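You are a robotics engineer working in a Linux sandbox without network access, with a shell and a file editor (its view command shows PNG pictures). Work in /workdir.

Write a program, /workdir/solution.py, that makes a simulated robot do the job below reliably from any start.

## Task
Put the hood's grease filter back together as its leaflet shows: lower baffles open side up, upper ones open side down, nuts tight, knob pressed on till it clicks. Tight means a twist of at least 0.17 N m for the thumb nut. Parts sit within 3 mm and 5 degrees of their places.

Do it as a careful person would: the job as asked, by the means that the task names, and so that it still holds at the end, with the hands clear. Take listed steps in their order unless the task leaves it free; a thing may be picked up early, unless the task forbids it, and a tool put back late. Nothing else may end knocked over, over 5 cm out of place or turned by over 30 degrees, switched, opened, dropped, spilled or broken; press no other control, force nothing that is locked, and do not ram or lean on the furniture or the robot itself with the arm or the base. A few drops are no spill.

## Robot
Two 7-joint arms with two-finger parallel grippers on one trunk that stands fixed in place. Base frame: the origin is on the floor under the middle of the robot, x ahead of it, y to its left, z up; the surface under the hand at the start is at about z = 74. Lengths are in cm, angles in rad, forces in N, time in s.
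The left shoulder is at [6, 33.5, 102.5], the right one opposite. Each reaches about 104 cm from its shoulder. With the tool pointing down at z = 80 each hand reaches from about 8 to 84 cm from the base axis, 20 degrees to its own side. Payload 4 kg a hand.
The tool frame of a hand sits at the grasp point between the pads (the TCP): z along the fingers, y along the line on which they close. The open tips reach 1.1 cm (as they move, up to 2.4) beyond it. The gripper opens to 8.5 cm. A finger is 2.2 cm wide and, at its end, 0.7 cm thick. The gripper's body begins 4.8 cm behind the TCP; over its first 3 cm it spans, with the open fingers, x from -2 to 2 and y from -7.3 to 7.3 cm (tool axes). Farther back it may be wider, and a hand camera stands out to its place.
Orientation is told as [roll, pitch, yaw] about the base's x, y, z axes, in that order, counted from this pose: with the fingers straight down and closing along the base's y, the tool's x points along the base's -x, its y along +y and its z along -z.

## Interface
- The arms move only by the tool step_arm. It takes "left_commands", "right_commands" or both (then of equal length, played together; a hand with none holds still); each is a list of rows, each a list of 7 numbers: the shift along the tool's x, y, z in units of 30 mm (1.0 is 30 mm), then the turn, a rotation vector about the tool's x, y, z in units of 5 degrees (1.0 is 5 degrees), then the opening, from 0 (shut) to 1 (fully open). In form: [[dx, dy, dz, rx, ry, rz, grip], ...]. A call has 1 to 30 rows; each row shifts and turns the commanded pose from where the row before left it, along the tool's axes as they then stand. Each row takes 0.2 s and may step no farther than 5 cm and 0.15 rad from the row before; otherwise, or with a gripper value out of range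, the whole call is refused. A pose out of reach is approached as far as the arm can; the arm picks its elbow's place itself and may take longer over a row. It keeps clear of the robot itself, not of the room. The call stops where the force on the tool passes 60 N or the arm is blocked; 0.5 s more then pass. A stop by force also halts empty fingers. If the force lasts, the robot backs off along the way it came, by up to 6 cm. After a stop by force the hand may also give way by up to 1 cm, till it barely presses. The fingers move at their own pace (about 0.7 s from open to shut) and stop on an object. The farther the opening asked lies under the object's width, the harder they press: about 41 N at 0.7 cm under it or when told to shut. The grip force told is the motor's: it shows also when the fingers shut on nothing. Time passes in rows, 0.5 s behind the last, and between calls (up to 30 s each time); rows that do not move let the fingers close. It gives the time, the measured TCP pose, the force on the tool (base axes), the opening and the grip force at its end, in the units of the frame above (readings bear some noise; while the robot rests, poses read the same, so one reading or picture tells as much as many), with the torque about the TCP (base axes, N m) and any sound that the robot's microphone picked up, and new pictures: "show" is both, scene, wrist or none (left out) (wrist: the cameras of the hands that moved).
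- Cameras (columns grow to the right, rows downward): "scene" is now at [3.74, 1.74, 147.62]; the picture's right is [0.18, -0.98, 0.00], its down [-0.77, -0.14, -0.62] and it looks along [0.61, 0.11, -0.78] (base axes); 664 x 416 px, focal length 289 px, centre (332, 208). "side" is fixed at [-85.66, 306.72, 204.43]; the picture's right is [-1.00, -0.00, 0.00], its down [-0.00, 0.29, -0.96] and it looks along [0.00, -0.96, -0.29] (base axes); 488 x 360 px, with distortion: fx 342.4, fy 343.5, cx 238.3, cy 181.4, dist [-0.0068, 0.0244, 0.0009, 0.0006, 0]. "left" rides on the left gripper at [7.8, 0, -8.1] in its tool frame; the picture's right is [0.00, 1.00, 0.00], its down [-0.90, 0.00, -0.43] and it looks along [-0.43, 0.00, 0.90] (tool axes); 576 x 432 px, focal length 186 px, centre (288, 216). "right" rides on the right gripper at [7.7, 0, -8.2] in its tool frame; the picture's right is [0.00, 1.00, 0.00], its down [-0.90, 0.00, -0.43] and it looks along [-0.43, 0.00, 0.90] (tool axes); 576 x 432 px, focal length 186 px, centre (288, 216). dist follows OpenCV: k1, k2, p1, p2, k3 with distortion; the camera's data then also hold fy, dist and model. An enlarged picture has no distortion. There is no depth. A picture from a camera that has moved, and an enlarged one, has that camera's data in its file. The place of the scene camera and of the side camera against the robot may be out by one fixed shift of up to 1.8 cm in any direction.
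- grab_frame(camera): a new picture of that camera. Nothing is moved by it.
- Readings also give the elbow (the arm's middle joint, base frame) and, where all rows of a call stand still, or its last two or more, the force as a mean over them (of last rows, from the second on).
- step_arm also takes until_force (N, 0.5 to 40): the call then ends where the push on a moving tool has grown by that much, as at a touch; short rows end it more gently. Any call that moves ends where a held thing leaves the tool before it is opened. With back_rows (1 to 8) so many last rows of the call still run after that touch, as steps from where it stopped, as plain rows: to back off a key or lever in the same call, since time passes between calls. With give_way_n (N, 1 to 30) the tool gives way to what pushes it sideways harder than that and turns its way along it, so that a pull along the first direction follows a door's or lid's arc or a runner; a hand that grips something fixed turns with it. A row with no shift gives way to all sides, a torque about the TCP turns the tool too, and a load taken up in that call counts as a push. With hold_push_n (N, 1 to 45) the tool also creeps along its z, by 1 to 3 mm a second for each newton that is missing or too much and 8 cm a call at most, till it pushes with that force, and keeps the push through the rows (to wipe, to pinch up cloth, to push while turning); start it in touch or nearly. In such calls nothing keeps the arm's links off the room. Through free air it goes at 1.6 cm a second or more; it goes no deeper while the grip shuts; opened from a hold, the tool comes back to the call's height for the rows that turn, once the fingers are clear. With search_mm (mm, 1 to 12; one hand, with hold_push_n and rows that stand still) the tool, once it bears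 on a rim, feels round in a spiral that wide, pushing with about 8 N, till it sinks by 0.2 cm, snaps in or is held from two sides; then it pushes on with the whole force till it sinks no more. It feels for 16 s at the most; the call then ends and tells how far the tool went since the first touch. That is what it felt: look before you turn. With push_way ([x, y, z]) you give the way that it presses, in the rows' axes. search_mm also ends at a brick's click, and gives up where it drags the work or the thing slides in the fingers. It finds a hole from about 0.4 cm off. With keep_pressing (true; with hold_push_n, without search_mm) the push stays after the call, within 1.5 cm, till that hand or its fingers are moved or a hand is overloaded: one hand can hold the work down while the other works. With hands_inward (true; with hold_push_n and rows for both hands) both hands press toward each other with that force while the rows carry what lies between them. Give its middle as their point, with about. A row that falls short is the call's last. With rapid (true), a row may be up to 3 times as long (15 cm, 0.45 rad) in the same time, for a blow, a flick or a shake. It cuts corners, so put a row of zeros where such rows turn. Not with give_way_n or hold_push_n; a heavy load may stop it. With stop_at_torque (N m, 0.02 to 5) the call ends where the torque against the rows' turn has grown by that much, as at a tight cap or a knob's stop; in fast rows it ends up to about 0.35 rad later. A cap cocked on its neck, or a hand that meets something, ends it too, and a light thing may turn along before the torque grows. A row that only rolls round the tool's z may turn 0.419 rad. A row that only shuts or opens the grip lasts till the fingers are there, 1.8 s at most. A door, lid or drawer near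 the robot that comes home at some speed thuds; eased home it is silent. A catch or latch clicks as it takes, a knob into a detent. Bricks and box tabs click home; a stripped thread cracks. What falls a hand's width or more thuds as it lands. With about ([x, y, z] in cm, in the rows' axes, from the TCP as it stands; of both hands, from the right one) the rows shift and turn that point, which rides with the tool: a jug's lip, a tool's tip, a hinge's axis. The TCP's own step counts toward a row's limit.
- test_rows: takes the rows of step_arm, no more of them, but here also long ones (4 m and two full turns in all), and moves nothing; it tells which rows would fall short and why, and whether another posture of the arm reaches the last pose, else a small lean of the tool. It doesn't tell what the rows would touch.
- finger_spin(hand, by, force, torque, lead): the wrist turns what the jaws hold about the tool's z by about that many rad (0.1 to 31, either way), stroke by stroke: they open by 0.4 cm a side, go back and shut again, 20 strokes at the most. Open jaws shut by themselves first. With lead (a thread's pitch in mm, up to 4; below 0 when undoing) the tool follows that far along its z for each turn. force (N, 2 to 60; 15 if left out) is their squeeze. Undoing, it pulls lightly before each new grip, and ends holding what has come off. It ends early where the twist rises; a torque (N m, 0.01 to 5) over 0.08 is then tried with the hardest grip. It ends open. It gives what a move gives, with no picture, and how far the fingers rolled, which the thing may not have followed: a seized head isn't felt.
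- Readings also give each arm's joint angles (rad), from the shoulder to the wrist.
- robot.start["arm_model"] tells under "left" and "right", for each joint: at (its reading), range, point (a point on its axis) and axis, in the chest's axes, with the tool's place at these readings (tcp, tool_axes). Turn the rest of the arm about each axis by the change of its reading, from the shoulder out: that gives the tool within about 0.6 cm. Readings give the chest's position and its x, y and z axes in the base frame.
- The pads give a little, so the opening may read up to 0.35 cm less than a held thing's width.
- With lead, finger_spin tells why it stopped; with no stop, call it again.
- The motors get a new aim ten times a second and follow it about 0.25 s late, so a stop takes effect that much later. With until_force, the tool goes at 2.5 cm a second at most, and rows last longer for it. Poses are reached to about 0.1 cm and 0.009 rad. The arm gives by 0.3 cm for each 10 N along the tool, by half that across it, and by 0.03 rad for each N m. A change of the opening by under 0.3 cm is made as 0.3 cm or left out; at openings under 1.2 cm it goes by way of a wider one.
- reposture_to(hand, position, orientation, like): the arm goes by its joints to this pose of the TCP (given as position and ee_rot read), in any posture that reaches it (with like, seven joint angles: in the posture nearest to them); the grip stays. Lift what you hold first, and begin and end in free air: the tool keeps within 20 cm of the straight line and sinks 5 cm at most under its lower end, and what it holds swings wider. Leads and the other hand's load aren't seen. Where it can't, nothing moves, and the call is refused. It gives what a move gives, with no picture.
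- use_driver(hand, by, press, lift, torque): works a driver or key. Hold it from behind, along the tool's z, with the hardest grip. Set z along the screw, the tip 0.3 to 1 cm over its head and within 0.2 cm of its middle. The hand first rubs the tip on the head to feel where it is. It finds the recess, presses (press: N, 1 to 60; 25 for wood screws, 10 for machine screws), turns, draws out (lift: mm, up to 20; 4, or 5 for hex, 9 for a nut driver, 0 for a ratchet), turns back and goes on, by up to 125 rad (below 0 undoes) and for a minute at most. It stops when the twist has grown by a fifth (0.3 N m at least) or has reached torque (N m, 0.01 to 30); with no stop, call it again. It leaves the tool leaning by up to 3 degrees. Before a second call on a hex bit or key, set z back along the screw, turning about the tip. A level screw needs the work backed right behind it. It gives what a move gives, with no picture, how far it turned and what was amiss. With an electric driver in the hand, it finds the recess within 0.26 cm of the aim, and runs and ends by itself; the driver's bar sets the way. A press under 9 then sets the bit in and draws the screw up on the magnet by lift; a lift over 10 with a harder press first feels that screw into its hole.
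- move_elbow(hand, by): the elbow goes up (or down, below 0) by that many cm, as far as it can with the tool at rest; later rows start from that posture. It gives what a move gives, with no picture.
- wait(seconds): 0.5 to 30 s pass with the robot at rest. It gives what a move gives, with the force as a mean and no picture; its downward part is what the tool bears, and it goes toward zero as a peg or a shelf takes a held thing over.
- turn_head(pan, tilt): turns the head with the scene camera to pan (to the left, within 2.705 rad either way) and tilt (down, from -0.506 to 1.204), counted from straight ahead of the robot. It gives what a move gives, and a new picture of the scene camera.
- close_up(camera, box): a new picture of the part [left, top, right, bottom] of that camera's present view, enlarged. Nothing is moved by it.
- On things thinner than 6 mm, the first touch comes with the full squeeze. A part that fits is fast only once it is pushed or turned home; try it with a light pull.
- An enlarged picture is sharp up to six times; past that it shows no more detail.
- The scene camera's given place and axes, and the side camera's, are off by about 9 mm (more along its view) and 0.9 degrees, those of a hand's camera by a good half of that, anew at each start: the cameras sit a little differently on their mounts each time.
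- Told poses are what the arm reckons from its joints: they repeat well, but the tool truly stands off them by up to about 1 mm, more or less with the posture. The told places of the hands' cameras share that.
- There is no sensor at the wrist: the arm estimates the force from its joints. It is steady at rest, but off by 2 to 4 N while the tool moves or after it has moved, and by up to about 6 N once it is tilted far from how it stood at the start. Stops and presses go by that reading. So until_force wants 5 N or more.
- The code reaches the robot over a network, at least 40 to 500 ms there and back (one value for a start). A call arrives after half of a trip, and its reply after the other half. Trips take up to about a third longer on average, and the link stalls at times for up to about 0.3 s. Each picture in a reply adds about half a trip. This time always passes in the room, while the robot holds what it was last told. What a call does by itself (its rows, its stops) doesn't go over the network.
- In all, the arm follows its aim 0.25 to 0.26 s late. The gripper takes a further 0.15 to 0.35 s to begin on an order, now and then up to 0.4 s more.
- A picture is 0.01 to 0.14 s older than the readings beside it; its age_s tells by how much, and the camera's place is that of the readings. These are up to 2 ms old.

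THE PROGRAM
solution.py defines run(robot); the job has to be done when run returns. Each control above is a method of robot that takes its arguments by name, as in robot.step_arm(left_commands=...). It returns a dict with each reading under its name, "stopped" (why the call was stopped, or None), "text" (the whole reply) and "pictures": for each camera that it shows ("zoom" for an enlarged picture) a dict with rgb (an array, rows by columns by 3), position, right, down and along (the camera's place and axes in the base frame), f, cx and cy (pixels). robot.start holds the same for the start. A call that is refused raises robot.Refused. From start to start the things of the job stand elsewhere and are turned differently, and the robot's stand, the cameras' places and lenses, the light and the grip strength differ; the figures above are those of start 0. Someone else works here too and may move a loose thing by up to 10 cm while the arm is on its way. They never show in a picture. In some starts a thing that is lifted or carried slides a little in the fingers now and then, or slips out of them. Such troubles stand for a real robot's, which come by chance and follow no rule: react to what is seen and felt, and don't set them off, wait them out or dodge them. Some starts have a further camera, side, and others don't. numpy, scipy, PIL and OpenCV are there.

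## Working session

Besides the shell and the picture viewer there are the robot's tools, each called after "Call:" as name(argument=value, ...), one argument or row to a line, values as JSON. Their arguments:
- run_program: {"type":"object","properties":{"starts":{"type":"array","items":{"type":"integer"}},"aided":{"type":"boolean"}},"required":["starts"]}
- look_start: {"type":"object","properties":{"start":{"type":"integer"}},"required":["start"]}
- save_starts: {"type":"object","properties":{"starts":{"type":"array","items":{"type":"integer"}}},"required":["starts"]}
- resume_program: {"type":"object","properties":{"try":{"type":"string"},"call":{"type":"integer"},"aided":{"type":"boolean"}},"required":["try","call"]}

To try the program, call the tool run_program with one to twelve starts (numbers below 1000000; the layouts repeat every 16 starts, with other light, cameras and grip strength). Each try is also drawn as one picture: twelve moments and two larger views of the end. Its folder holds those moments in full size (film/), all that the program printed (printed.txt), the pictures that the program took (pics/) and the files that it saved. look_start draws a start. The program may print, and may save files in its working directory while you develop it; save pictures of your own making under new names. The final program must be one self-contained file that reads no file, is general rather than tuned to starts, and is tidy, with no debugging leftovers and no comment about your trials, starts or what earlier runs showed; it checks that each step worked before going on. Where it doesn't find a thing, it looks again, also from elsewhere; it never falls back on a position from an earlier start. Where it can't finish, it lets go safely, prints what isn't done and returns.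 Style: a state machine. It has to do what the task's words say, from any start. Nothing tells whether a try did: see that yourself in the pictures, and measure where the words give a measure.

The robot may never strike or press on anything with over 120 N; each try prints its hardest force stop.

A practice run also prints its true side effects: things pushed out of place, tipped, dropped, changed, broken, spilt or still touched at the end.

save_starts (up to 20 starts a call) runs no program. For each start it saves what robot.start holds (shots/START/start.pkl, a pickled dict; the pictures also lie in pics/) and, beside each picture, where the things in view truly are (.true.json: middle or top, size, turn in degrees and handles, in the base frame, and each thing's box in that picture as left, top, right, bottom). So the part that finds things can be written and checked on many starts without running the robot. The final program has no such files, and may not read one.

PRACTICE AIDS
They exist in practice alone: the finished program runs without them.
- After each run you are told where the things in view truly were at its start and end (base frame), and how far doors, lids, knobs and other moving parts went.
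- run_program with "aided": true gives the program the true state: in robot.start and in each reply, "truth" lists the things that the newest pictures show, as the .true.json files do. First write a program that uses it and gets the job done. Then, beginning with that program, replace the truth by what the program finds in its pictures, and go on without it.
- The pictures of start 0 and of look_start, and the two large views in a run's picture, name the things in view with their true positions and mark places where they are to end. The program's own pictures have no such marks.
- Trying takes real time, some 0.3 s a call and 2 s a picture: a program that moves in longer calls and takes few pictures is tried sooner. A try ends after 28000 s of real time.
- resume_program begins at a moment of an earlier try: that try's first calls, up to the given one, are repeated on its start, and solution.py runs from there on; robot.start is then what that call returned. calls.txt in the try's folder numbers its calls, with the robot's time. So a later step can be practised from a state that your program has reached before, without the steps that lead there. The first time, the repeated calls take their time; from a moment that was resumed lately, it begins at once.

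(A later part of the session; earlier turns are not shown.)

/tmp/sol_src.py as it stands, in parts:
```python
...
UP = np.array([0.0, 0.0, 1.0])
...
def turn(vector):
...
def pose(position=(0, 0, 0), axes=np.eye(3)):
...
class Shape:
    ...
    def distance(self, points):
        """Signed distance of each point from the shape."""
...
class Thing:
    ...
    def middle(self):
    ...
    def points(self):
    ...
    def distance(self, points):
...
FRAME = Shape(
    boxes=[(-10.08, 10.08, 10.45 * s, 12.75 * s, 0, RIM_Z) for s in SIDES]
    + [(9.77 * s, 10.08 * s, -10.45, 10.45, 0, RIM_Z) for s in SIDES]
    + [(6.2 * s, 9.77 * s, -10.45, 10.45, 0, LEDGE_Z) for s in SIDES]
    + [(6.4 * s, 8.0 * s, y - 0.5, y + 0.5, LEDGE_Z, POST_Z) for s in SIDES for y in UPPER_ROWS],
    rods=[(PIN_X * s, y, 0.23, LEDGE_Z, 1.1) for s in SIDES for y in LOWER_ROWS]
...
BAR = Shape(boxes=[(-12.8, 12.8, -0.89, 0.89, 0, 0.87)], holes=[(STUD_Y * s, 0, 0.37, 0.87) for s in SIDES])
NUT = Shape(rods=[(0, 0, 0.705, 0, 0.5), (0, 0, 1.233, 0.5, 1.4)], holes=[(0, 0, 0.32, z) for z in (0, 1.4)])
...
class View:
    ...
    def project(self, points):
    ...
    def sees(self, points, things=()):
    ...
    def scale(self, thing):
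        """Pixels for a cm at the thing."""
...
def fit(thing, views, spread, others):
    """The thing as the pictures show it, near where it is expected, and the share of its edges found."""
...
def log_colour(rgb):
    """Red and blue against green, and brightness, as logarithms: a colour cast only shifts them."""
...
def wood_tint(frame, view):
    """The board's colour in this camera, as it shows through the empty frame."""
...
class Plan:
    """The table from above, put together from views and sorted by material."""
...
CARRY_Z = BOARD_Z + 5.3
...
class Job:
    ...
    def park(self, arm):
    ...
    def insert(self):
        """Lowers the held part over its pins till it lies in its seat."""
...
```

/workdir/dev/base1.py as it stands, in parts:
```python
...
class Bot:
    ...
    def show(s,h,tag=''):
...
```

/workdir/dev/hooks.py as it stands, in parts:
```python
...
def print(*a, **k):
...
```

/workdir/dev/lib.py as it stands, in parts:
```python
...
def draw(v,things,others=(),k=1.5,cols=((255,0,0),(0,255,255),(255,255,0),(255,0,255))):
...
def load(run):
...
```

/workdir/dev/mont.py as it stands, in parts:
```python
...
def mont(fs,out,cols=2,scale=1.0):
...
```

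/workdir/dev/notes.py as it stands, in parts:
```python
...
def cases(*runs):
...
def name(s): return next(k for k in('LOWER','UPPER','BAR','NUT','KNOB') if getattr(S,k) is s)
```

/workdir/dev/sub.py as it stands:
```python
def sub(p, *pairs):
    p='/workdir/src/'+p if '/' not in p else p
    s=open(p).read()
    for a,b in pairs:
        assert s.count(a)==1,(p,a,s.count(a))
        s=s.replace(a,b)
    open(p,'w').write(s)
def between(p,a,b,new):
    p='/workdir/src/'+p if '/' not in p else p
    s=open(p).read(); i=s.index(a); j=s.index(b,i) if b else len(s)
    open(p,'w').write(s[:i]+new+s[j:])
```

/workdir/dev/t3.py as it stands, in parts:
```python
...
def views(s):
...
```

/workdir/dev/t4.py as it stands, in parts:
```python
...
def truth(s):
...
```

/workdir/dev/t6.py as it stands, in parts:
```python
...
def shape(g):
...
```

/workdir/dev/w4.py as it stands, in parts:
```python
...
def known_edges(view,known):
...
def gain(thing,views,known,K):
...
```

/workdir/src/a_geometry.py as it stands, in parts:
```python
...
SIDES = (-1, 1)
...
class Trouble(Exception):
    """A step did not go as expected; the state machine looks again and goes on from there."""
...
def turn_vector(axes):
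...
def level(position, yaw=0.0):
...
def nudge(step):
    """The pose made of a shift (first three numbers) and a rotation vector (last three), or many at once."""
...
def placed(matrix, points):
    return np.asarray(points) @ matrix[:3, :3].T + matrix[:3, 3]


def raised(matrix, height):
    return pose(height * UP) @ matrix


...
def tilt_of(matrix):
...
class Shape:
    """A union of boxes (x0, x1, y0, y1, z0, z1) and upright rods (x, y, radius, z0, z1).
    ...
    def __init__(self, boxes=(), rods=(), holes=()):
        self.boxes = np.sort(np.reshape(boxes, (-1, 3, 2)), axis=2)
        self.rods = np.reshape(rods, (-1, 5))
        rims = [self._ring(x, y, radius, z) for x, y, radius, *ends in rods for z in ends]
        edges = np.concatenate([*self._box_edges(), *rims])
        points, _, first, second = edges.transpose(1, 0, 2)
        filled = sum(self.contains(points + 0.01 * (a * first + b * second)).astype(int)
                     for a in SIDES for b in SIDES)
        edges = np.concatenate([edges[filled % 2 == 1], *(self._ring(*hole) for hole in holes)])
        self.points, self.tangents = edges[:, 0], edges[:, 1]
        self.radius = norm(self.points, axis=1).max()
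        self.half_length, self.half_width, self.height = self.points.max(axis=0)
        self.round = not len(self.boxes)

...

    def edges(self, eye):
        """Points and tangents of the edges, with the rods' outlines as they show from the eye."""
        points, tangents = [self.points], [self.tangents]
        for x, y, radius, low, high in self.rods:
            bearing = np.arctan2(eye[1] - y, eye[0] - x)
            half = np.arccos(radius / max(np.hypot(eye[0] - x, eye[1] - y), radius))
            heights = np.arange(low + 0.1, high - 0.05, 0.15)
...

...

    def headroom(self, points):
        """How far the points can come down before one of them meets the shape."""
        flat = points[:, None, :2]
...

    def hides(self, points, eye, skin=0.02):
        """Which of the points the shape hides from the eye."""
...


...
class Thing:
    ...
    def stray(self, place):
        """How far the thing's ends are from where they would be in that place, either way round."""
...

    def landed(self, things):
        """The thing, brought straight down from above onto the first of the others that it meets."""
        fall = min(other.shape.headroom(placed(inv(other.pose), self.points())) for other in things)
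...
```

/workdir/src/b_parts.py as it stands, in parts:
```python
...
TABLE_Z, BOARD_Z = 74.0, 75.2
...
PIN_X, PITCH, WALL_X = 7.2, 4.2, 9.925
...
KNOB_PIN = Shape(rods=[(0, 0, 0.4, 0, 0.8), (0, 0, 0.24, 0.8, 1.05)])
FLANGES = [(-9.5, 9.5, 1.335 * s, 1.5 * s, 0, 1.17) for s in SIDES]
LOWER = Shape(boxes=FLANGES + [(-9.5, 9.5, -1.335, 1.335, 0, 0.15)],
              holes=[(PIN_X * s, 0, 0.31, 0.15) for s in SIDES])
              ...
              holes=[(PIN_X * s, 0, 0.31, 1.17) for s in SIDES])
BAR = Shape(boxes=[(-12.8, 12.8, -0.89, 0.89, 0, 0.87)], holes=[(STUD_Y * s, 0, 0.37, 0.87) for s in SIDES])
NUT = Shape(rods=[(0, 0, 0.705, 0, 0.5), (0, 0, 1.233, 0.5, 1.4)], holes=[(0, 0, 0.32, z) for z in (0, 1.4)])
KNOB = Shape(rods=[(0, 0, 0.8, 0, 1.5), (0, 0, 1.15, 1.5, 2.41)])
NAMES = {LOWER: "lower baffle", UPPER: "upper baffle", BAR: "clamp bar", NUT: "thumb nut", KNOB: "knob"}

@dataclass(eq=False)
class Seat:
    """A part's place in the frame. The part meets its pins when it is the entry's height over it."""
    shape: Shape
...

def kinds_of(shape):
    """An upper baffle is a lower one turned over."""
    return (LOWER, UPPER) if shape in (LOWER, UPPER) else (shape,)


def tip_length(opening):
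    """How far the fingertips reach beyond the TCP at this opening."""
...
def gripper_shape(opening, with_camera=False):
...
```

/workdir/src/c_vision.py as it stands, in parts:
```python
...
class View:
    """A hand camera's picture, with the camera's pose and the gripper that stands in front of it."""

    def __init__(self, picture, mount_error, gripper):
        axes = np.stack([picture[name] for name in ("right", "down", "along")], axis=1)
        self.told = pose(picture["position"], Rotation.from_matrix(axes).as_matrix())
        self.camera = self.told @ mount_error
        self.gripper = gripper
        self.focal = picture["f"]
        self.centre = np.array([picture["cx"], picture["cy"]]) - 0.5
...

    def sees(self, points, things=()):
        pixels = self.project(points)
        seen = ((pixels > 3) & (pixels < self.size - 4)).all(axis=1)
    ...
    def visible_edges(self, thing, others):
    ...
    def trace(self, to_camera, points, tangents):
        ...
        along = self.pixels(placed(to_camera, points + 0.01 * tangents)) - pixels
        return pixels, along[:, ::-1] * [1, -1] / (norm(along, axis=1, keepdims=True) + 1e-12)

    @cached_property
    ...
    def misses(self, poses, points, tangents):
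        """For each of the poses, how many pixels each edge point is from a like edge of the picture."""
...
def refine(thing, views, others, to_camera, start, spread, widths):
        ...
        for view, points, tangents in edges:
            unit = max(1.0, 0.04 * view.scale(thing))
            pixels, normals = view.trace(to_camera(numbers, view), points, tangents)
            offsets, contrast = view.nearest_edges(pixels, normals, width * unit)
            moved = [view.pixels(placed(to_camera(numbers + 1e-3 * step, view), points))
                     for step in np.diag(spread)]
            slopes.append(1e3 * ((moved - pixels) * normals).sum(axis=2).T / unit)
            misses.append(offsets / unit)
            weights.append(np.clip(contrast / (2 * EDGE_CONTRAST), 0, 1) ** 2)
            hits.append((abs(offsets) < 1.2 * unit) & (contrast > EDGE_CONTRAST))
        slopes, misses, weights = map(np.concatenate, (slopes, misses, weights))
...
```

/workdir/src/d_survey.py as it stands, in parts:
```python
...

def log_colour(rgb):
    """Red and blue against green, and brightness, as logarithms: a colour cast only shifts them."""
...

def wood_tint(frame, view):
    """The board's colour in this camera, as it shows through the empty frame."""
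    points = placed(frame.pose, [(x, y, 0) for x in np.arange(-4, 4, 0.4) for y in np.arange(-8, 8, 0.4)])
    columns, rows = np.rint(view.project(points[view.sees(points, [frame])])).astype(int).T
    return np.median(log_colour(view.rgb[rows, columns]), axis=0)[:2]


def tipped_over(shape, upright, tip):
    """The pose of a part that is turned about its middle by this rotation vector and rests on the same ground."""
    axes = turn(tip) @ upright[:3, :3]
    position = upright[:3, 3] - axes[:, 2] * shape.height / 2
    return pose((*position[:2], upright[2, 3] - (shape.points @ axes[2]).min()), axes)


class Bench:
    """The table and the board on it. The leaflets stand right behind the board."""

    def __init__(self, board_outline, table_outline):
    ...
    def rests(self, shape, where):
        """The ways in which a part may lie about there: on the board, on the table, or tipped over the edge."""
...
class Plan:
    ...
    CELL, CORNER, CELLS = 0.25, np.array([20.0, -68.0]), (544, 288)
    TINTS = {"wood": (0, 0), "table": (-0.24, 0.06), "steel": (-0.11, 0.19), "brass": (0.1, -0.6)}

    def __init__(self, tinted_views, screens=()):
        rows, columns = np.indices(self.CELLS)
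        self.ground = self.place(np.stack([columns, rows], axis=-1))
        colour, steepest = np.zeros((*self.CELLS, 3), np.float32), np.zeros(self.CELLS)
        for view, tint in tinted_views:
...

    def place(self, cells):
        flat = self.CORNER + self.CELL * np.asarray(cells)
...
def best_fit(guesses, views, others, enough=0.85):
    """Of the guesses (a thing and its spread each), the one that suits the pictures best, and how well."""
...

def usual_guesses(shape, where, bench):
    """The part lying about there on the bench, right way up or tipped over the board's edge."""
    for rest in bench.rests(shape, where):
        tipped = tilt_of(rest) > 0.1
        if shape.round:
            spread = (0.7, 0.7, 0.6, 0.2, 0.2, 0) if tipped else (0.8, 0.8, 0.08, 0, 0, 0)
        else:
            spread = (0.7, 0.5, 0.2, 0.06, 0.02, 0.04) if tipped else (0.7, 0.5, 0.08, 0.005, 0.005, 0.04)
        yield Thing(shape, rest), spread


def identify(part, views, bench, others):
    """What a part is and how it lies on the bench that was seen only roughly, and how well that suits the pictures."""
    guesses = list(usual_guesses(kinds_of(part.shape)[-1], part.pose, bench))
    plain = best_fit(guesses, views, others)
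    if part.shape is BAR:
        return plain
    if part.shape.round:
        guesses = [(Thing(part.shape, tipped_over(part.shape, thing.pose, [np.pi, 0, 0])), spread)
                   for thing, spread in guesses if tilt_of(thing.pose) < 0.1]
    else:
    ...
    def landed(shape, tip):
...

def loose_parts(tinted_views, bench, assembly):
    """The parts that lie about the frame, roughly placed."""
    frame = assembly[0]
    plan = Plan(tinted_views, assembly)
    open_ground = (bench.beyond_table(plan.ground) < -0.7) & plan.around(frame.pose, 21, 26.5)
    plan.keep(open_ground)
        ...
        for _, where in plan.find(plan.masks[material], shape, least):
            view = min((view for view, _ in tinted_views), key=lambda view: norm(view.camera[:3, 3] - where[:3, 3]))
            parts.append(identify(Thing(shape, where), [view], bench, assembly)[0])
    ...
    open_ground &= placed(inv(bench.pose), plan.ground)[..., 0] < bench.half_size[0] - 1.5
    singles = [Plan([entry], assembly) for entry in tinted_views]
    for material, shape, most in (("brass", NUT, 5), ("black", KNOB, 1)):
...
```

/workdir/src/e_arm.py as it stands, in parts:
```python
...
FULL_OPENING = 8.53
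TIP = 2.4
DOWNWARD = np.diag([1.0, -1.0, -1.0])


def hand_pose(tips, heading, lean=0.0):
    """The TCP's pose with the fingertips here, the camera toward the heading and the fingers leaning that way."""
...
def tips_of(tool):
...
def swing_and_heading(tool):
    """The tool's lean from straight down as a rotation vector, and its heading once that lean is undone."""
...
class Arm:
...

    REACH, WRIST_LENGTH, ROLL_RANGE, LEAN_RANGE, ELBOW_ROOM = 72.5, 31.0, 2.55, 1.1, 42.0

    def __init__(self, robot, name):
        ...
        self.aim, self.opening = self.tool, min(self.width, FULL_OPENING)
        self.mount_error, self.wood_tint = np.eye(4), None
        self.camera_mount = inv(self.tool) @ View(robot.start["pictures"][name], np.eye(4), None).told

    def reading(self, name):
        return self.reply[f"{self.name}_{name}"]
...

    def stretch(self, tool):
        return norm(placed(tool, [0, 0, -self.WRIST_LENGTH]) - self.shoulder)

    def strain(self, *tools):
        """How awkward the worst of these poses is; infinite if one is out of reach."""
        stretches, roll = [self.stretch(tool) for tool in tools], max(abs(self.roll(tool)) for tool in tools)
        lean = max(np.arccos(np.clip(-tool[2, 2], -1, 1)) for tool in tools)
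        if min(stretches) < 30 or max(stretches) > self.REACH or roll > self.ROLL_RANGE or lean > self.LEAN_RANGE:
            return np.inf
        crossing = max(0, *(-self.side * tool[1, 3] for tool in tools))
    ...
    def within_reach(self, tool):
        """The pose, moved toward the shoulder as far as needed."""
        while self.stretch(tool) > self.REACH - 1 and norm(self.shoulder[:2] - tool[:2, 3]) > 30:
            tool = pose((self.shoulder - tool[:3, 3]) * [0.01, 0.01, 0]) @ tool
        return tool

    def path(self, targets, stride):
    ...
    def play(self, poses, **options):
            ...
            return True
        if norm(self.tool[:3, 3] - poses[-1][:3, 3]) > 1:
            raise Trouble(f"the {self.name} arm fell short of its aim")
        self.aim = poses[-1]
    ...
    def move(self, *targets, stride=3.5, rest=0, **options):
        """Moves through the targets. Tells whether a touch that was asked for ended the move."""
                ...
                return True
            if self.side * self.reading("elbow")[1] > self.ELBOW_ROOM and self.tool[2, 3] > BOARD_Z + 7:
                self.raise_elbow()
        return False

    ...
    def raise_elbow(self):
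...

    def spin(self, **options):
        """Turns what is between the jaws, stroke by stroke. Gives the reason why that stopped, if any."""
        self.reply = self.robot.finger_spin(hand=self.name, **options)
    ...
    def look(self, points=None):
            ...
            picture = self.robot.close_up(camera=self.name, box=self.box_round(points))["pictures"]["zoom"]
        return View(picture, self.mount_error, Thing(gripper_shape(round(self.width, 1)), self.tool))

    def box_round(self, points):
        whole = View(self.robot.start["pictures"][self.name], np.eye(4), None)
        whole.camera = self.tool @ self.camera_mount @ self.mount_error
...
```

```bash
cd /workdir/dev; cat > w5.py <<'E'
from notes import *
import time, itertools, copy, w4
from numpy.linalg import inv,norm
from sol import *
from w4 import known_edges, gain
def masks(view,tint):
    c=log_colour(cv2.GaussianBlur(view.rgb,(0,0),0.7))-[*tint,0]; c[...,2]-=np.median(c[...,2])
    nearest=norm(c[...,None,:2]-np.array(list(Plan.TINTS.values())),axis=3).argmin(axis=2)
    return {'brass':nearest==3,'black':(c[...,2]<-0.7)&(c[...,1]>0.05)}
def tint_of(run,hand):
    V,F=load(run); v=[v for v in V if v.e['hand']==hand][1]
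    f=[f for f in F if f['shape']=='FRAME' and f['view']==v.id][0]; v.camera=f['camera']
    return wood_tint(Thing(FRAME,f['result']),v)
def spot(part,views,known,tint):
    g=np.mgrid[-14:14:0.25,-14:14:0.25,74.4:81.6:0.25].reshape(3,-1).T+part.middle*[1,1,0]
    sc=1; ms=[]
    for v in views:
        m=np.uint8(masks(v,tint)['brass' if part.shape is NUT else 'black'])
        for t in known:
            if t.shape in ((NUT,) if part.shape is NUT else (BAR,)): cv2.fillConvexPoly(m,cv2.convexHull(np.int32(v.project(t.points()))),0)
        ms.append(m); m=np.float32(m); s=v.scale(part)
        b=cv2.GaussianBlur(m,(0,0),0.7*s)-0.7*cv2.GaussianBlur(m,(0,0),2*s)
        px=np.clip(np.rint(v.project(g)),0,v.size-1).astype(int)
        sc=sc*np.maximum(b[px[:,1],px[:,0]],0)
    best=np.argsort(-sc)[:2000]
    for v in views: best=best[v.sees(g[best])]
    return g[best[0]],sc[best[0]]**.5,ms
if __name__=='__main__':
  ims=[]; T={}
  for c in cases(*sys.argv[1:]):
    if not c.part.shape.round: continue
    h=c.views[0].e['hand']; tint=T.setdefault((c.run,h),None)
    if tint is None: tint=T[c.run,h]=tint_of(c.run,h)
    t=time.time(); known=c.ground[1:]
    mid,s,ms=spot(c.part,c.views,known,tint); sh=c.part.shape
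    K=[known_edges(v,known) for v in c.views]; res=[]
    near=[k for k in known if k.distance([mid])[0]<5]
    for tilt in np.linspace(0,np.pi,7):
      for b in np.linspace(0,2*np.pi,int(1+9*np.sin(tilt)),endpoint=False):
        th=Thing(sh,pose(mid,turn(turn(b*UP)[:,0]*tilt))@pose([0,0,-sh.height/2]))
        seen,q=fit(th,c.views,(0.25,0.25,0.25,0.2,0.2,0),near); res.append((gain(seen,c.views,near,K),q,seen,min(o.distance(seen.points()).min() for o in c.ground)))
    res.sort(key=lambda r:-r[0])
    print(c.i,name(sh),'spot',mid.round(1),round(s,2),'truth',c.truth and (c.truth['centre'],c.truth['tilt']),f'{time.time()-t:.0f}s')
    for g,q,s_,gap in res[:4]: print(f'    g={g:.0f} q={q:.2f}',s_.middle.round(1),s_.pose[:3,2].round(2),round(gap,2))
    for v in c.views:
        im=draw(v,[res[0][2]],known,k=3); p=(v.project(mid[None])[0]*3).astype(int); im=np.pad(im,((200,200),(200,200),(0,0)))
        ims.append(im[p[1]+100:p[1]+300,p[0]+100:p[0]+300])
  mont(ims,'/workdir/pics/a.png',8,1)
E
python3 w5.py 015_start2
```

```text
2 NUT spot [50.8 -5.5 81.4] 0.48 truth ([49.8, -5.1, 81.0], 0) 15s
    g=84 q=0.88 [49.8 -5.3 81. ] [0.02 0.05 1.  ] 0.61
    g=59 q=0.74 [49.8 -5.3 81.2] [0.1  0.   0.99] 0.69
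    g=58 q=0.76 [50.  -5.2 81.1] [-0.18 -0.06  0.98] 0.58
    g=50 q=0.74 [50.  -5.2 81.1] [-0.25 -0.04  0.97] 0.54
3 NUT spot [49.8 18.  79.4] 0.64 truth ([49.7, 18.0, 79.6], 0) 16s
    g=111 q=0.92 [49.7 18.1 79.7] [-0.01  0.    1.  ] -0.01
    g=109 q=0.92 [49.7 18.1 79.7] [-0.02 -0.    1.  ] -0.01
    g=106 q=0.93 [49.7 18.1 79.7] [-0.01 -0.01  1.  ] -0.01
    g=105 q=0.92 [49.7 18.1 79.7] [-0.   -0.01  1.  ] 0.02
4 KNOB spot [46.  19.8 74.9] 0.68 truth None 14s
    g=40 q=0.74 [45.9 19.9 75.1] [ 0.87 -0.41  0.28] -0.0
    g=38 q=0.72 [45.9 20.  75.1] [ 0.87 -0.41  0.28] -0.04
    g=32 q=0.75 [45.9 20.  75.1] [ 0.88 -0.43  0.21] 0.02
    g=27 q=0.73 [45.9 20.  75.1] [ 0.88 -0.41  0.26] 0.02
5 KNOB spot [46.  20.2 74.9] 0.69 truth None 14s
    g=49 q=0.82 [45.9 20.5 75. ] [ 0.88 -0.37  0.29] -0.11
    g=49 q=0.79 [45.9 20.5 75. ] [ 0.88 -0.38  0.27] -0.05
    g=48 q=0.81 [45.9 20.5 75. ] [ 0.88 -0.38  0.29] -0.11
    g=46 q=0.83 [45.9 20.5 75. ] [ 0.89 -0.37  0.28] -0.06
6 KNOB spot [46.  20.2 74.9] 0.68 truth None 16s
    g=2 q=0.66 [45.7 20.4 75.2] [ 0.94 -0.33  0.04] 0.09
    g=-13 q=0.50 [45.7 20.5 75.2] [ 0.94 -0.34  0.03] 0.08
    g=-28 q=0.46 [46.7 20.4 74.6] [-0.23 -0.32  0.92] -0.83
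    g=-29 q=0.45 [46.7 19.9 74.6] [-0.4   0.5   0.77] -0.84
7 KNOB spot [46.  21.2 74.9] 0.69 truth None 13s
    g=6 q=0.74 [45.9 21.3 75.1] [ 0.98 -0.21  0.01] -0.0
    g=-15 q=0.63 [46.  21.3 75.2] [ 0.98 -0.17  0.08] 0.09
    g=-24 q=0.61 [45.9 21.3 75.2] [ 0.98 -0.2  -0.06] -0.06
    g=-28 q=0.54 [46.  21.1 74.8] [ 0.92 -0.02  0.4 ] -0.39
8 KNOB spot [46.2 21.5 74.6] 0.69 truth None 13s
    g=19 q=0.66 [46.  21.7 75.1] [ 0.99 -0.16 -0.  ] -0.03
    g=4 q=0.65 [45.9 21.7 75.1] [ 0.99 -0.16 -0.03] -0.06
    g=-10 q=0.59 [46.1 21.7 75.2] [ 0.98 -0.11  0.14] 0.02
    g=-22 q=0.48 [46.7 21.6 74.6] [-0.21 -0.07  0.97] -0.79
9 KNOB spot [46.2 22.  74.6] 0.68 truth None 12s
    g=17 q=0.71 [46.  22.  75.1] [ 1.   -0.07 -0.06] -0.08
    g=6 q=0.68 [46.  22.  75.1] [ 1.   -0.1  -0.02] -0.05
    g=3 q=0.71 [46.  22.  75.1] [ 0.99 -0.09 -0.05] -0.08
    g=-20 q=0.53 [46.2 22.2 74.8] [ 0.87 -0.25  0.43] -0.49
```

View /workdir/pics/a.png

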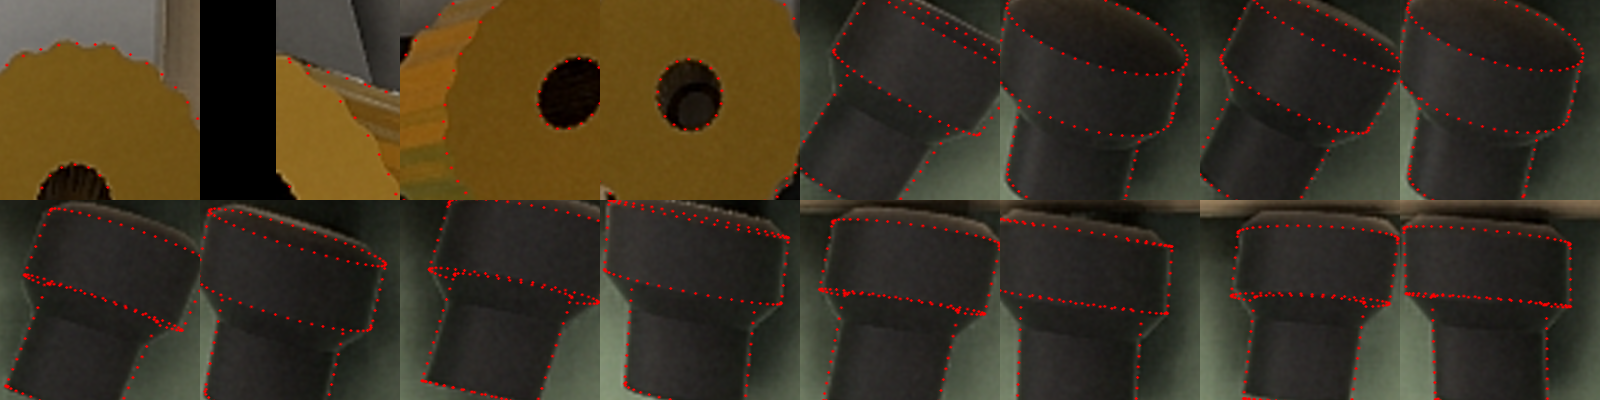

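```bash
cd /workdir/dev; cat > ed1.py <<'E'
from sub import sub, between
# ---- geometry
between('a_geometry.py','    def headroom(self, points):','    def hides(','')
between('a_geometry.py','\n    def landed(self, things):',None,'\n\n')
sub('a_geometry.py',
("        self.rods = np.reshape(rods, (-1, 5))\n","        self.rods, self.holes = np.reshape(rods, (-1, 5)), holes\n"),
("    def edges(self, eye):\n",'''    def upside_down(self):
        top = self.height
        return Shape([(*x, *y, *(top - z)) for x, y, z in self.boxes],
                     [(*circle, top - high, top - low) for *circle, low, high in self.rods],
                     [(*circle, top - z) for *circle, z in self.holes])

    def edges(self, eye):
'''),
('''    return np.asarray(points) @ matrix[:3, :3].T + matrix[:3, 3]
''','''    return np.asarray(points) @ matrix[:3, :3].T + matrix[:3, 3]


def unit(vectors):
    return vectors / (norm(vectors, axis=-1, keepdims=True) + 1e-12)
'''))
# ---- parts
between('b_parts.py','FLANGES = ','BAR = Shape','''LOWER = Shape(boxes=[(-9.5, 9.5, 1.335 * s, 1.5 * s, 0, 1.17) for s in SIDES] + [(-9.5, 9.5, -1.335, 1.335, 0, 0.15)],
              holes=[(PIN_X * s, 0, 0.31, z) for s in SIDES for z in (0, 0.15)])
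''')
between('b_parts.py','KNOB = Shape(rods','\n\n@dataclass','''KNOB = Shape(rods=[(0, 0, 0.8, 0, 1.5), (0, 0, 1.15, 1.5, 2.41)], holes=[(0, 0, 0.42, 0)])
UPPER, UPTURNED_NUT, UPTURNED_KNOB = (shape.upside_down() for shape in (LOWER, NUT, KNOB))
# The ways in which each part can lie flat: on its hollow side, or with that side up.
KINDS = (UPPER, LOWER), (BAR,), (NUT, UPTURNED_NUT), (KNOB, UPTURNED_KNOB)
NAMES = {LOWER: "lower baffle", UPPER: "upper baffle", BAR: "clamp bar", NUT: "thumb nut", KNOB: "knob",
         UPTURNED_NUT: "upturned thumb nut", UPTURNED_KNOB: "upturned knob"}
''')
between('b_parts.py','def kinds_of(shape):','def tip_length','''def kinds_of(shape):
    return next(kinds for kinds in KINDS if shape in kinds)


''')
# ---- vision
sub('c_vision.py',
('''    def __init__(self, picture, mount_error, gripper):
''','''    def __init__(self, picture, mount_error=np.eye(4), gripper=None, tint=None):
'''),
("        self.gripper = gripper\n","        self.gripper, self.tint = gripper, tint\n"),
("        return pixels, along[:, ::-1] * [1, -1] / (norm(along, axis=1, keepdims=True) + 1e-12)\n","        return pixels, unit(along[:, ::-1] * [1, -1])\n"),
('''    def sees(self, points, things=()):
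''','''    def rays(self, pixels):
        return np.insert((pixels - self.centre) / self.focal, 2, 1, axis=-1) @ self.camera[:3, :3].T

    def lookup(self, image, points):
        """The image's values at the pixels of these points."""
        pixels = np.clip(np.rint(self.project(points)), 0, self.size - 1).astype(int)
        return image[pixels[..., 1], pixels[..., 0]]

    def sees(self, points, things=()):
'''))
s=open('../src/c_vision.py').read()
s=s.replace('unit = max(1.0, 0.04 * view.scale(thing))','grain = max(1.0, 0.04 * view.scale(thing))').replace('width * unit)','width * grain)').replace('.T / unit)','.T / grain)').replace('offsets / unit)','offsets / grain)').replace('1.2 * unit)','1.2 * grain)')
open('../src/c_vision.py','w').write(s)
# ---- survey
between('d_survey.py','def wood_tint(','def tipped_over','''def wood_tint(frame, view):
    """The board's colour in this camera, as it shows through the empty frame."""
    points = placed(frame.pose, [(x, y, 0) for x in np.arange(-4, 4, 0.4) for y in np.arange(-8, 8, 0.4)])
    return np.median(log_colour(view.lookup(view.rgb, points[view.sees(points, [frame])])), axis=0) * [1, 1, 0]


def materials(rgb, tint, ground):
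    """Masks of what the pixels show. The ground is a mask of pixels that are mostly board or table."""
    colour = log_colour(cv2.GaussianBlur(rgb, (0, 0), 0.7)) - tint
    nearest = norm(colour[..., None, :2] - np.array(list(TINTS.values())), axis=3).argmin(axis=2)
    masks = {name: nearest == k for k, name in enumerate(TINTS)}
    masks["black"] = (colour[..., 2] < np.median(colour[ground][:, 2]) - 0.7) & (colour[..., 1] > 0.05)
    masks["steel"] &= ~masks["black"]
    return masks


''')
sub('d_survey.py',
('def log_colour(rgb):','''TINTS = {"wood": (0, 0), "table": (-0.24, 0.06), "steel": (-0.11, 0.19), "brass": (0.1, -0.6)}


def log_colour(rgb):'''),
('''    TINTS = {"wood": (0, 0), "table": (-0.24, 0.06), "steel": (-0.11, 0.19), "brass": (0.1, -0.6)}

    def __init__(self, tinted_views, screens=()):''','''
    def __init__(self, views, screens=()):'''))
between('d_survey.py','        colour, steepest = np.zeros((*self.CELLS, 3)','    def place(self, cells):','''        self.masks, steepest = {}, np.full(self.CELLS, 0.5)
        for view in views:
            coarse = self.ground[::4, ::4]
            seen = cv2.erode(np.uint8(view.sees(coarse.reshape(-1, 3), screens)).reshape(coarse.shape[:2]), None)
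            steep = unit(view.camera[:3, 3] - self.ground)[..., 2] * np.kron(seen, np.ones((4, 4)))
            flat = cv2.remap(view.rgb, np.float32(view.project(self.ground)), None, cv2.INTER_LINEAR)
            for name, mask in materials(flat, view.tint, steep > 0.7).items():
                self.masks[name] = np.where(steep > steepest, mask, self.masks.get(name, False))
            steepest = np.maximum(steep, steepest)

''')
between('d_survey.py','def usual_guesses(','def loose_parts(','''def usual_guesses(shape, where, bench):
    """The part lying about there on the bench, flat or tipped over the board's edge."""
    for rest in bench.rests(shape, where):
        if tilt_of(rest) < 0.1:
            yield Thing(shape, rest), (0.8, 0.8, 0.08, 0, 0, 0) if shape.round else (0.7, 0.5, 0.08, 0.005, 0.005, 0.04)
        elif not shape.round:
            yield Thing(shape, rest), (0.7, 0.5, 0.2, 0.06, 0.02, 0.04)
        elif shape in (NUT, KNOB):
            yield Thing(shape, rest), (0.7, 0.7, 0.6, 0.2, 0.2, 0)


def identify(part, views, bench, others):
    """What a part is and how it lies on the bench that was seen only roughly, and how well that suits the pictures."""
    fits = [best_fit(usual_guesses(shape, part.pose, bench), views, others) for shape in kinds_of(part.shape)]
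    # The hollow side of a part shows all the edges of its plain side and more, so it wins a near tie.
    plain, hollow = fits[0], fits[-1]
    return hollow if hollow[1] > plain[1] - 0.06 else plain


''')
sub('d_survey.py',
("def loose_parts(tinted_views, bench, assembly):","def loose_parts(views, bench, assembly):"),
("    plan = Plan(tinted_views, assembly)\n","    plan = Plan(views, assembly)\n"),
("view = min((view for view, _ in tinted_views), key","view = min(views, key"),
("singles = [Plan([entry], assembly) for entry in tinted_views]","singles = [Plan([view], assembly) for view in views]"))
open('../src/d_whunt.py','w').write('''# ------------------------------------------------------------------ finding a fallen part

class Hunt:
    """The search of two views for a part that lies anyhow, somewhere among things that are known.

    A pose gains by each of the part's edges that the views show, and by each known edge that they lack and
    that the part would hide. It loses where it is the other way round.
    """

    PAR, RANGE, LOWEST, HIGHEST = 0.6, 16, TABLE_Z - 0.4, BOARD_Z + 6.6

    def __init__(self, views, known):
        self.views, self.known = views, known
        self.random = np.random.default_rng(0)
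        self.known_edges = [[np.concatenate(column) for column in zip(*(self.edges(view, thing) for thing in known))]
                            for view in views]

    def edges(self, view, thing):
        """The points of the thing's edges that should show, and what each is worth."""
        points, tangents = view.visible_edges(thing, [other for other in self.known if other is not thing])
        near = 2.1 if thing in self.known else 1.5
        return placed(thing.pose, points), (view.misses(thing.pose[None], points, tangents)[0] < near) - self.PAR

    def gain(self, thing):
        return sum(self.edges(view, thing)[1].sum() - worth[~view.sees(points, [thing])].sum()
                   for view, (points, worth) in zip(self.views, self.known_edges))

    def rough_gains(self, shape, poses):
        """About the gains of a long part, for many poses at once."""
        few = self.random.permutation(len(shape.points))[:120]
        angles = np.arange(24) * np.pi / 12
        visible = np.array([~shape.hides(shape.points[few], [4, 20 * np.cos(a), 20 * np.sin(a)]) for a in angles])
        spine = [(x, 0, shape.height / 2, 1) for x in np.linspace(-0.9, 0.9, 12) * shape.half_length]
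        spines = (poses @ np.transpose(spine))[:, :3].transpose(0, 2, 1)
        gains = 0
        for view, (points, worth) in zip(self.views, self.known_edges):
            eyes = inv(poses) @ view.camera[:, 3]
            shown = visible[np.rint(np.arctan2(eyes[:, 2], eyes[:, 1]) / angles[1]).astype(int)]
            fits = 1 / (1 + (view.misses(poses, shape.points[few], shape.tangents[few]) / 2) ** 2)
            gains += (shown * (fits - self.PAR / 2)).mean(axis=1) * len(shape.points)
            columns, rows = np.rint(view.project(points)).astype(int).T
            density, scale = np.zeros(view.size[::-1]), view.scale(Thing(shape, poses[0]))
            np.add.at(density, (rows, columns), worth * scale ** 2)
            density = cv2.GaussianBlur(density, (0, 0), 0.6 * shape.half_width * scale)
            gains -= view.lookup(density, spines).mean(axis=1) * 4 * shape.half_length * shape.half_width
        return gains

    def lines(self, around):
        """The ends of the nearly level lines in space that the two views may show."""
        detector, segments, lines = cv2.createLineSegmentDetector(cv2.LSD_REFINE_STD, 1.0, 0.6, 1.0), [], []
        for view in self.views:
            ends = detector.detect(np.uint8(view.image.mean(axis=2).clip(0, 255)))[0].reshape(-1, 2, 2)
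            segments.append((view.camera[:3, 3], view.rays(ends[norm(ends[:, 0] - ends[:, 1], axis=1) > 20])))
        for (eye, rays), (other_eye, other_rays) in itertools.permutations(segments):
            for first, last in other_rays:
                normal = np.cross(first, last)
                ends = eye + rays * ((other_eye - eye) @ normal / (rays @ normal + 1e-12))[..., None]
                after, before = (np.cross(first, ends - other_eye) @ normal, np.cross(ends - other_eye, last) @ normal)
                lines.append(ends[(after > 0).any(axis=1) & (before > 0).any(axis=1)])
        lines = np.concatenate(lines)
        heights, lengths = lines[..., 2], norm(lines[:, 1] - lines[:, 0], axis=1)
        return lines[(heights.min(axis=1) > self.LOWEST) & (heights.max(axis=1) < self.HIGHEST)
                     & (np.ptp(heights, axis=1) < 0.35 * lengths) & (lengths > 2.5) & (lengths < 26)
                     & (norm(lines.mean(axis=1) - around, axis=1) < self.RANGE + 2)]

    def long_guesses(self, part, count=20000):
        """The likeliest of many poses in which one of the part's long edges lies on a line."""
        lines, random, kinds = self.lines(part.middle), self.random, kinds_of(part.shape)
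        for shape in kinds if len(lines) else ():
            start, end = random.choice(lines, count).transpose(1, 0, 2)
            along, across = unit(end - start), unit(np.cross(UP, end - start))
            poses = nudge(np.pad((start + end) / 2, ((0, 0), (0, 3))))
            poses[:, :3, :3] = np.stack([along, across, np.cross(along, across)], axis=2)
            rolls, shifts = np.zeros((2, count, 6))
            rolls[:, 3] = random.normal(0, 0.6, count).clip(-1.6, 1.6)
            slack = np.maximum(shape.half_length - norm(end - start, axis=1) / 2, 0.2)
            shifts[:, 0] = random.uniform(-1.5, 1.5, count).clip(-1, 1) * slack
            shifts[:, 1] = random.choice(SIDES, count) * shape.half_width
            shifts[:, 2] = random.choice([0, -shape.height], count)
            poses, kept = poses @ nudge(rolls) @ nudge(shifts), []
            for where in poses[np.argsort(-self.rough_gains(shape, poses))[:1500]]:
                if len(kept) < 12 // len(kinds) and all(other.stray(where) > 1 for other in kept):
                    kept.append(Thing(shape, where))
                    yield kept[-1], (0.4, 0.15, 0.15, 0.1, 0.012, 0.012)

    @staticmethod
    def round_guesses(part):
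        """The part turned every way about its middle."""
        for shape, tilts in zip(kinds_of(part.shape), (np.radians([0, 30, 60, 90, 120]), np.radians([0, 30]))):
            for tilt in tilts:
                for bearing in np.linspace(0, 2 * np.pi, int(1 + 11 * np.sin(tilt)), endpoint=False):
                    where = pose(part.middle, turn(tilt * turn(bearing * UP)[:, 0])) @ pose(-shape.height / 2 * UP)
                    yield Thing(shape, where), (0.25, 0.25, 0.25, 0.2, 0.2, 0)

    def spot(self, part):
        """An upright pose at the place where both views show a blob of the round part's colour."""
        flat, heights = slice(-self.RANGE, self.RANGE, 0.25), slice(self.LOWEST + 0.8, self.HIGHEST, 0.25)
        places = np.mgrid[flat, flat, heights].reshape(3, -1).T + part.middle * [1, 1, 0]
        material, alike = ("brass", kinds_of(NUT)) if part.shape in kinds_of(NUT) else ("black", [BAR])
        scores = 1
        for view in self.views:
            mask = np.float32(materials(view.rgb, view.tint, np.ones(view.size[::-1], bool))[material])
            for thing in (thing for thing in self.known if thing.shape in alike):
                cv2.fillConvexPoly(mask, cv2.convexHull(np.int32(view.project(thing.points()))), 0)
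            core, halo = (cv2.GaussianBlur(mask, (0, 0), size * view.scale(part)) for size in (0.7, 2))
            scores = scores * view.lookup(np.maximum(core - 0.7 * halo, 0), places)
        places = places[np.argsort(-scores)[:(scores > 0.03).sum()]]
        for view in self.views:
            places = places[view.sees(places)]
        if not len(places):
            raise Trouble(f"the {NAMES[part.shape]} is not to be seen")
        return level(places[0] - part.shape.height / 2 * UP)

    def find(self, part):
        """The part in the pose that gains most, and the share of its edges found."""
        guesses = self.round_guesses(part) if part.shape.round else self.long_guesses(part)
        fits = [(fit(thing, self.views, spread, self.known)[0], spread) for thing, spread in guesses]
        fits.sort(key=lambda entry: -self.gain(entry[0]))
        fits = [fit(thing, self.views, np.divide(spread, 2), self.known) for thing, spread in fits[:3]]
        return max(fits, key=lambda entry: self.gain(entry[0]), default=(part, 0))


''')
# ---- arm
sub('e_arm.py',
('''    REACH, WRIST_LENGTH, ROLL_RANGE, LEAN_RANGE, ELBOW_ROOM = 72.5, 31.0, 2.55, 1.1, 42.0
''','''    UPPER_ARM, FOREARM, WRIST_LENGTH = 42.1, 31.4, 31.0
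    NEAREST, REACH, ROLL_RANGE, LEAN_RANGE, ELBOW_ROOM = 30.0, 72.5, 2.55, 1.1, 42.0
'''),
('''        self.mount_error, self.wood_tint = np.eye(4), None
        self.camera_mount = inv(self.tool) @ View(robot.start["pictures"][name], np.eye(4), None).told
''','''        self.mount_error, self.wood_tint = np.eye(4), None
        self.camera_mount = inv(self.tool) @ View(robot.start["pictures"][name]).told
        self.rest, self.rest_angles = hand_pose((46, 37 * self.side, 99), 0), None
'''),
('''    def stretch(self, tool):
        return norm(placed(tool, [0, 0, -self.WRIST_LENGTH]) - self.shoulder)
''','''    def stretch(self, tool):
        return norm(placed(tool, [0, 0, -self.WRIST_LENGTH]) - self.shoulder)

    def elbow_swing(self):
        """How far the elbow has swung outward from the upright plane through the shoulder and the wrist."""
        wrist = placed(self.tool, [0, 0, -self.WRIST_LENGTH])
        return self.side * unit(np.cross(UP, wrist - self.shoulder)) @ (self.reading("elbow") - self.shoulder)
'''),
('''        if min(stretches) < 30 or max(stretches) > self.REACH or roll > self.ROLL_RANGE or lean > self.LEAN_RANGE:
''','''        if (min(stretches) < self.NEAREST or max(stretches) > self.REACH
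                or roll > self.ROLL_RANGE or lean > self.LEAN_RANGE):
'''),
('''        """The pose, moved toward the shoulder as far as needed."""
        while self.stretch(tool) > self.REACH - 1 and norm(self.shoulder[:2] - tool[:2, 3]) > 30:
            tool = pose((self.shoulder - tool[:3, 3]) * [0.01, 0.01, 0]) @ tool
        return tool
''','''        """The pose, moved toward the shoulder or away from it as far as needed."""
        way = placed(tool, [0, 0, -self.WRIST_LENGTH]) - self.shoulder
        least, most = np.sqrt(np.maximum(np.square([self.NEAREST, self.REACH - 1]) - way[2] ** 2, 0))
        out = norm(way[:2])
        return pose(unit(way * [1, 1, 0]) * (np.clip(out, max(least, way[2] + 5), most) - out)) @ tool
'''),
('''        if norm(self.tool[:3, 3] - poses[-1][:3, 3]) > 1:
''','''        if norm(self.tool[:3, 3] - poses[-1][:3, 3]) > 1 or norm(turn_vector(self.tool @ inv(poses[-1]))) > 0.1:
'''),
('''            if self.side * self.reading("elbow")[1] > self.ELBOW_ROOM and self.tool[2, 3] > BOARD_Z + 7:
                self.raise_elbow()
''','''            swing = self.elbow_swing()
            too_far_out = swing > 2 and self.side * self.reading("elbow")[1] > self.ELBOW_ROOM
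            if (too_far_out or abs(swing) > 12) and self.tool[2, 3] > BOARD_Z + 7:
                self.raise_elbow()
'''),
('''    def spin(self, **options):
''','''    def park(self):
        """Goes to the resting pose, and there back to the first resting posture if the joints have wound up."""
        if norm(self.aim[:3, 3] - self.rest[:3, 3]) < 1:
            return
        tips = tips_of(self.aim)
        lifted = raised(self.aim, max(CARRY_Z + 3 - tips[2], 0))
        self.move(lifted, hand_pose(tips_of(lifted), swing_and_heading(lifted)[1]), self.rest)
        self.rest_angles = self.rest_angles or list(self.reading("joint angles"))
        if abs(np.subtract(self.reading("joint angles"), self.rest_angles)).max() > 1.8:
            self.reply = self.robot.reposture_to(hand=self.name, position=list(self.reading("position")),
                                                 orientation=list(self.reading("ee_rot")), like=self.rest_angles)
            self.aim = self.tool

    def spin(self, **options):
'''),
("        return View(picture, self.mount_error, Thing(gripper_shape(round(self.width, 1)), self.tool))\n",
 "        return View(picture, self.mount_error, Thing(gripper_shape(round(self.width, 1)), self.tool), self.wood_tint)\n"),
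('whole = View(self.robot.start["pictures"][self.name], np.eye(4), None)','whole = View(self.robot.start["pictures"][self.name])'),
("    UPPER_ARM, FOREARM, WRIST_LENGTH = 42.1, 31.4, 31.0\n    NEAREST, REACH, ROLL_RANGE, LEAN_RANGE, ELBOW_ROOM = 30.0, 72.5, 2.55, 1.1, 42.0\n",
 "    NEAREST, REACH, WRIST_LENGTH, ELBOW_ROOM = 30.0, 72.5, 31.0, 42.0\n    ROLL_RANGE, LEAN_RANGE = 2.55, 1.1\n"),
("TIP = 2.4\n","TIP = 2.4\nCARRY_Z = BOARD_Z + 5.3\n"))
E
python3 ed1.py; cd ..; ls src; python3 dev/build.py clean
```

```text
a_geometry.py
b_parts.py
c_vision.py
d_survey.py
d_whunt.py
e_arm.py
f_grips.py
g_job.py
1649 lines
```

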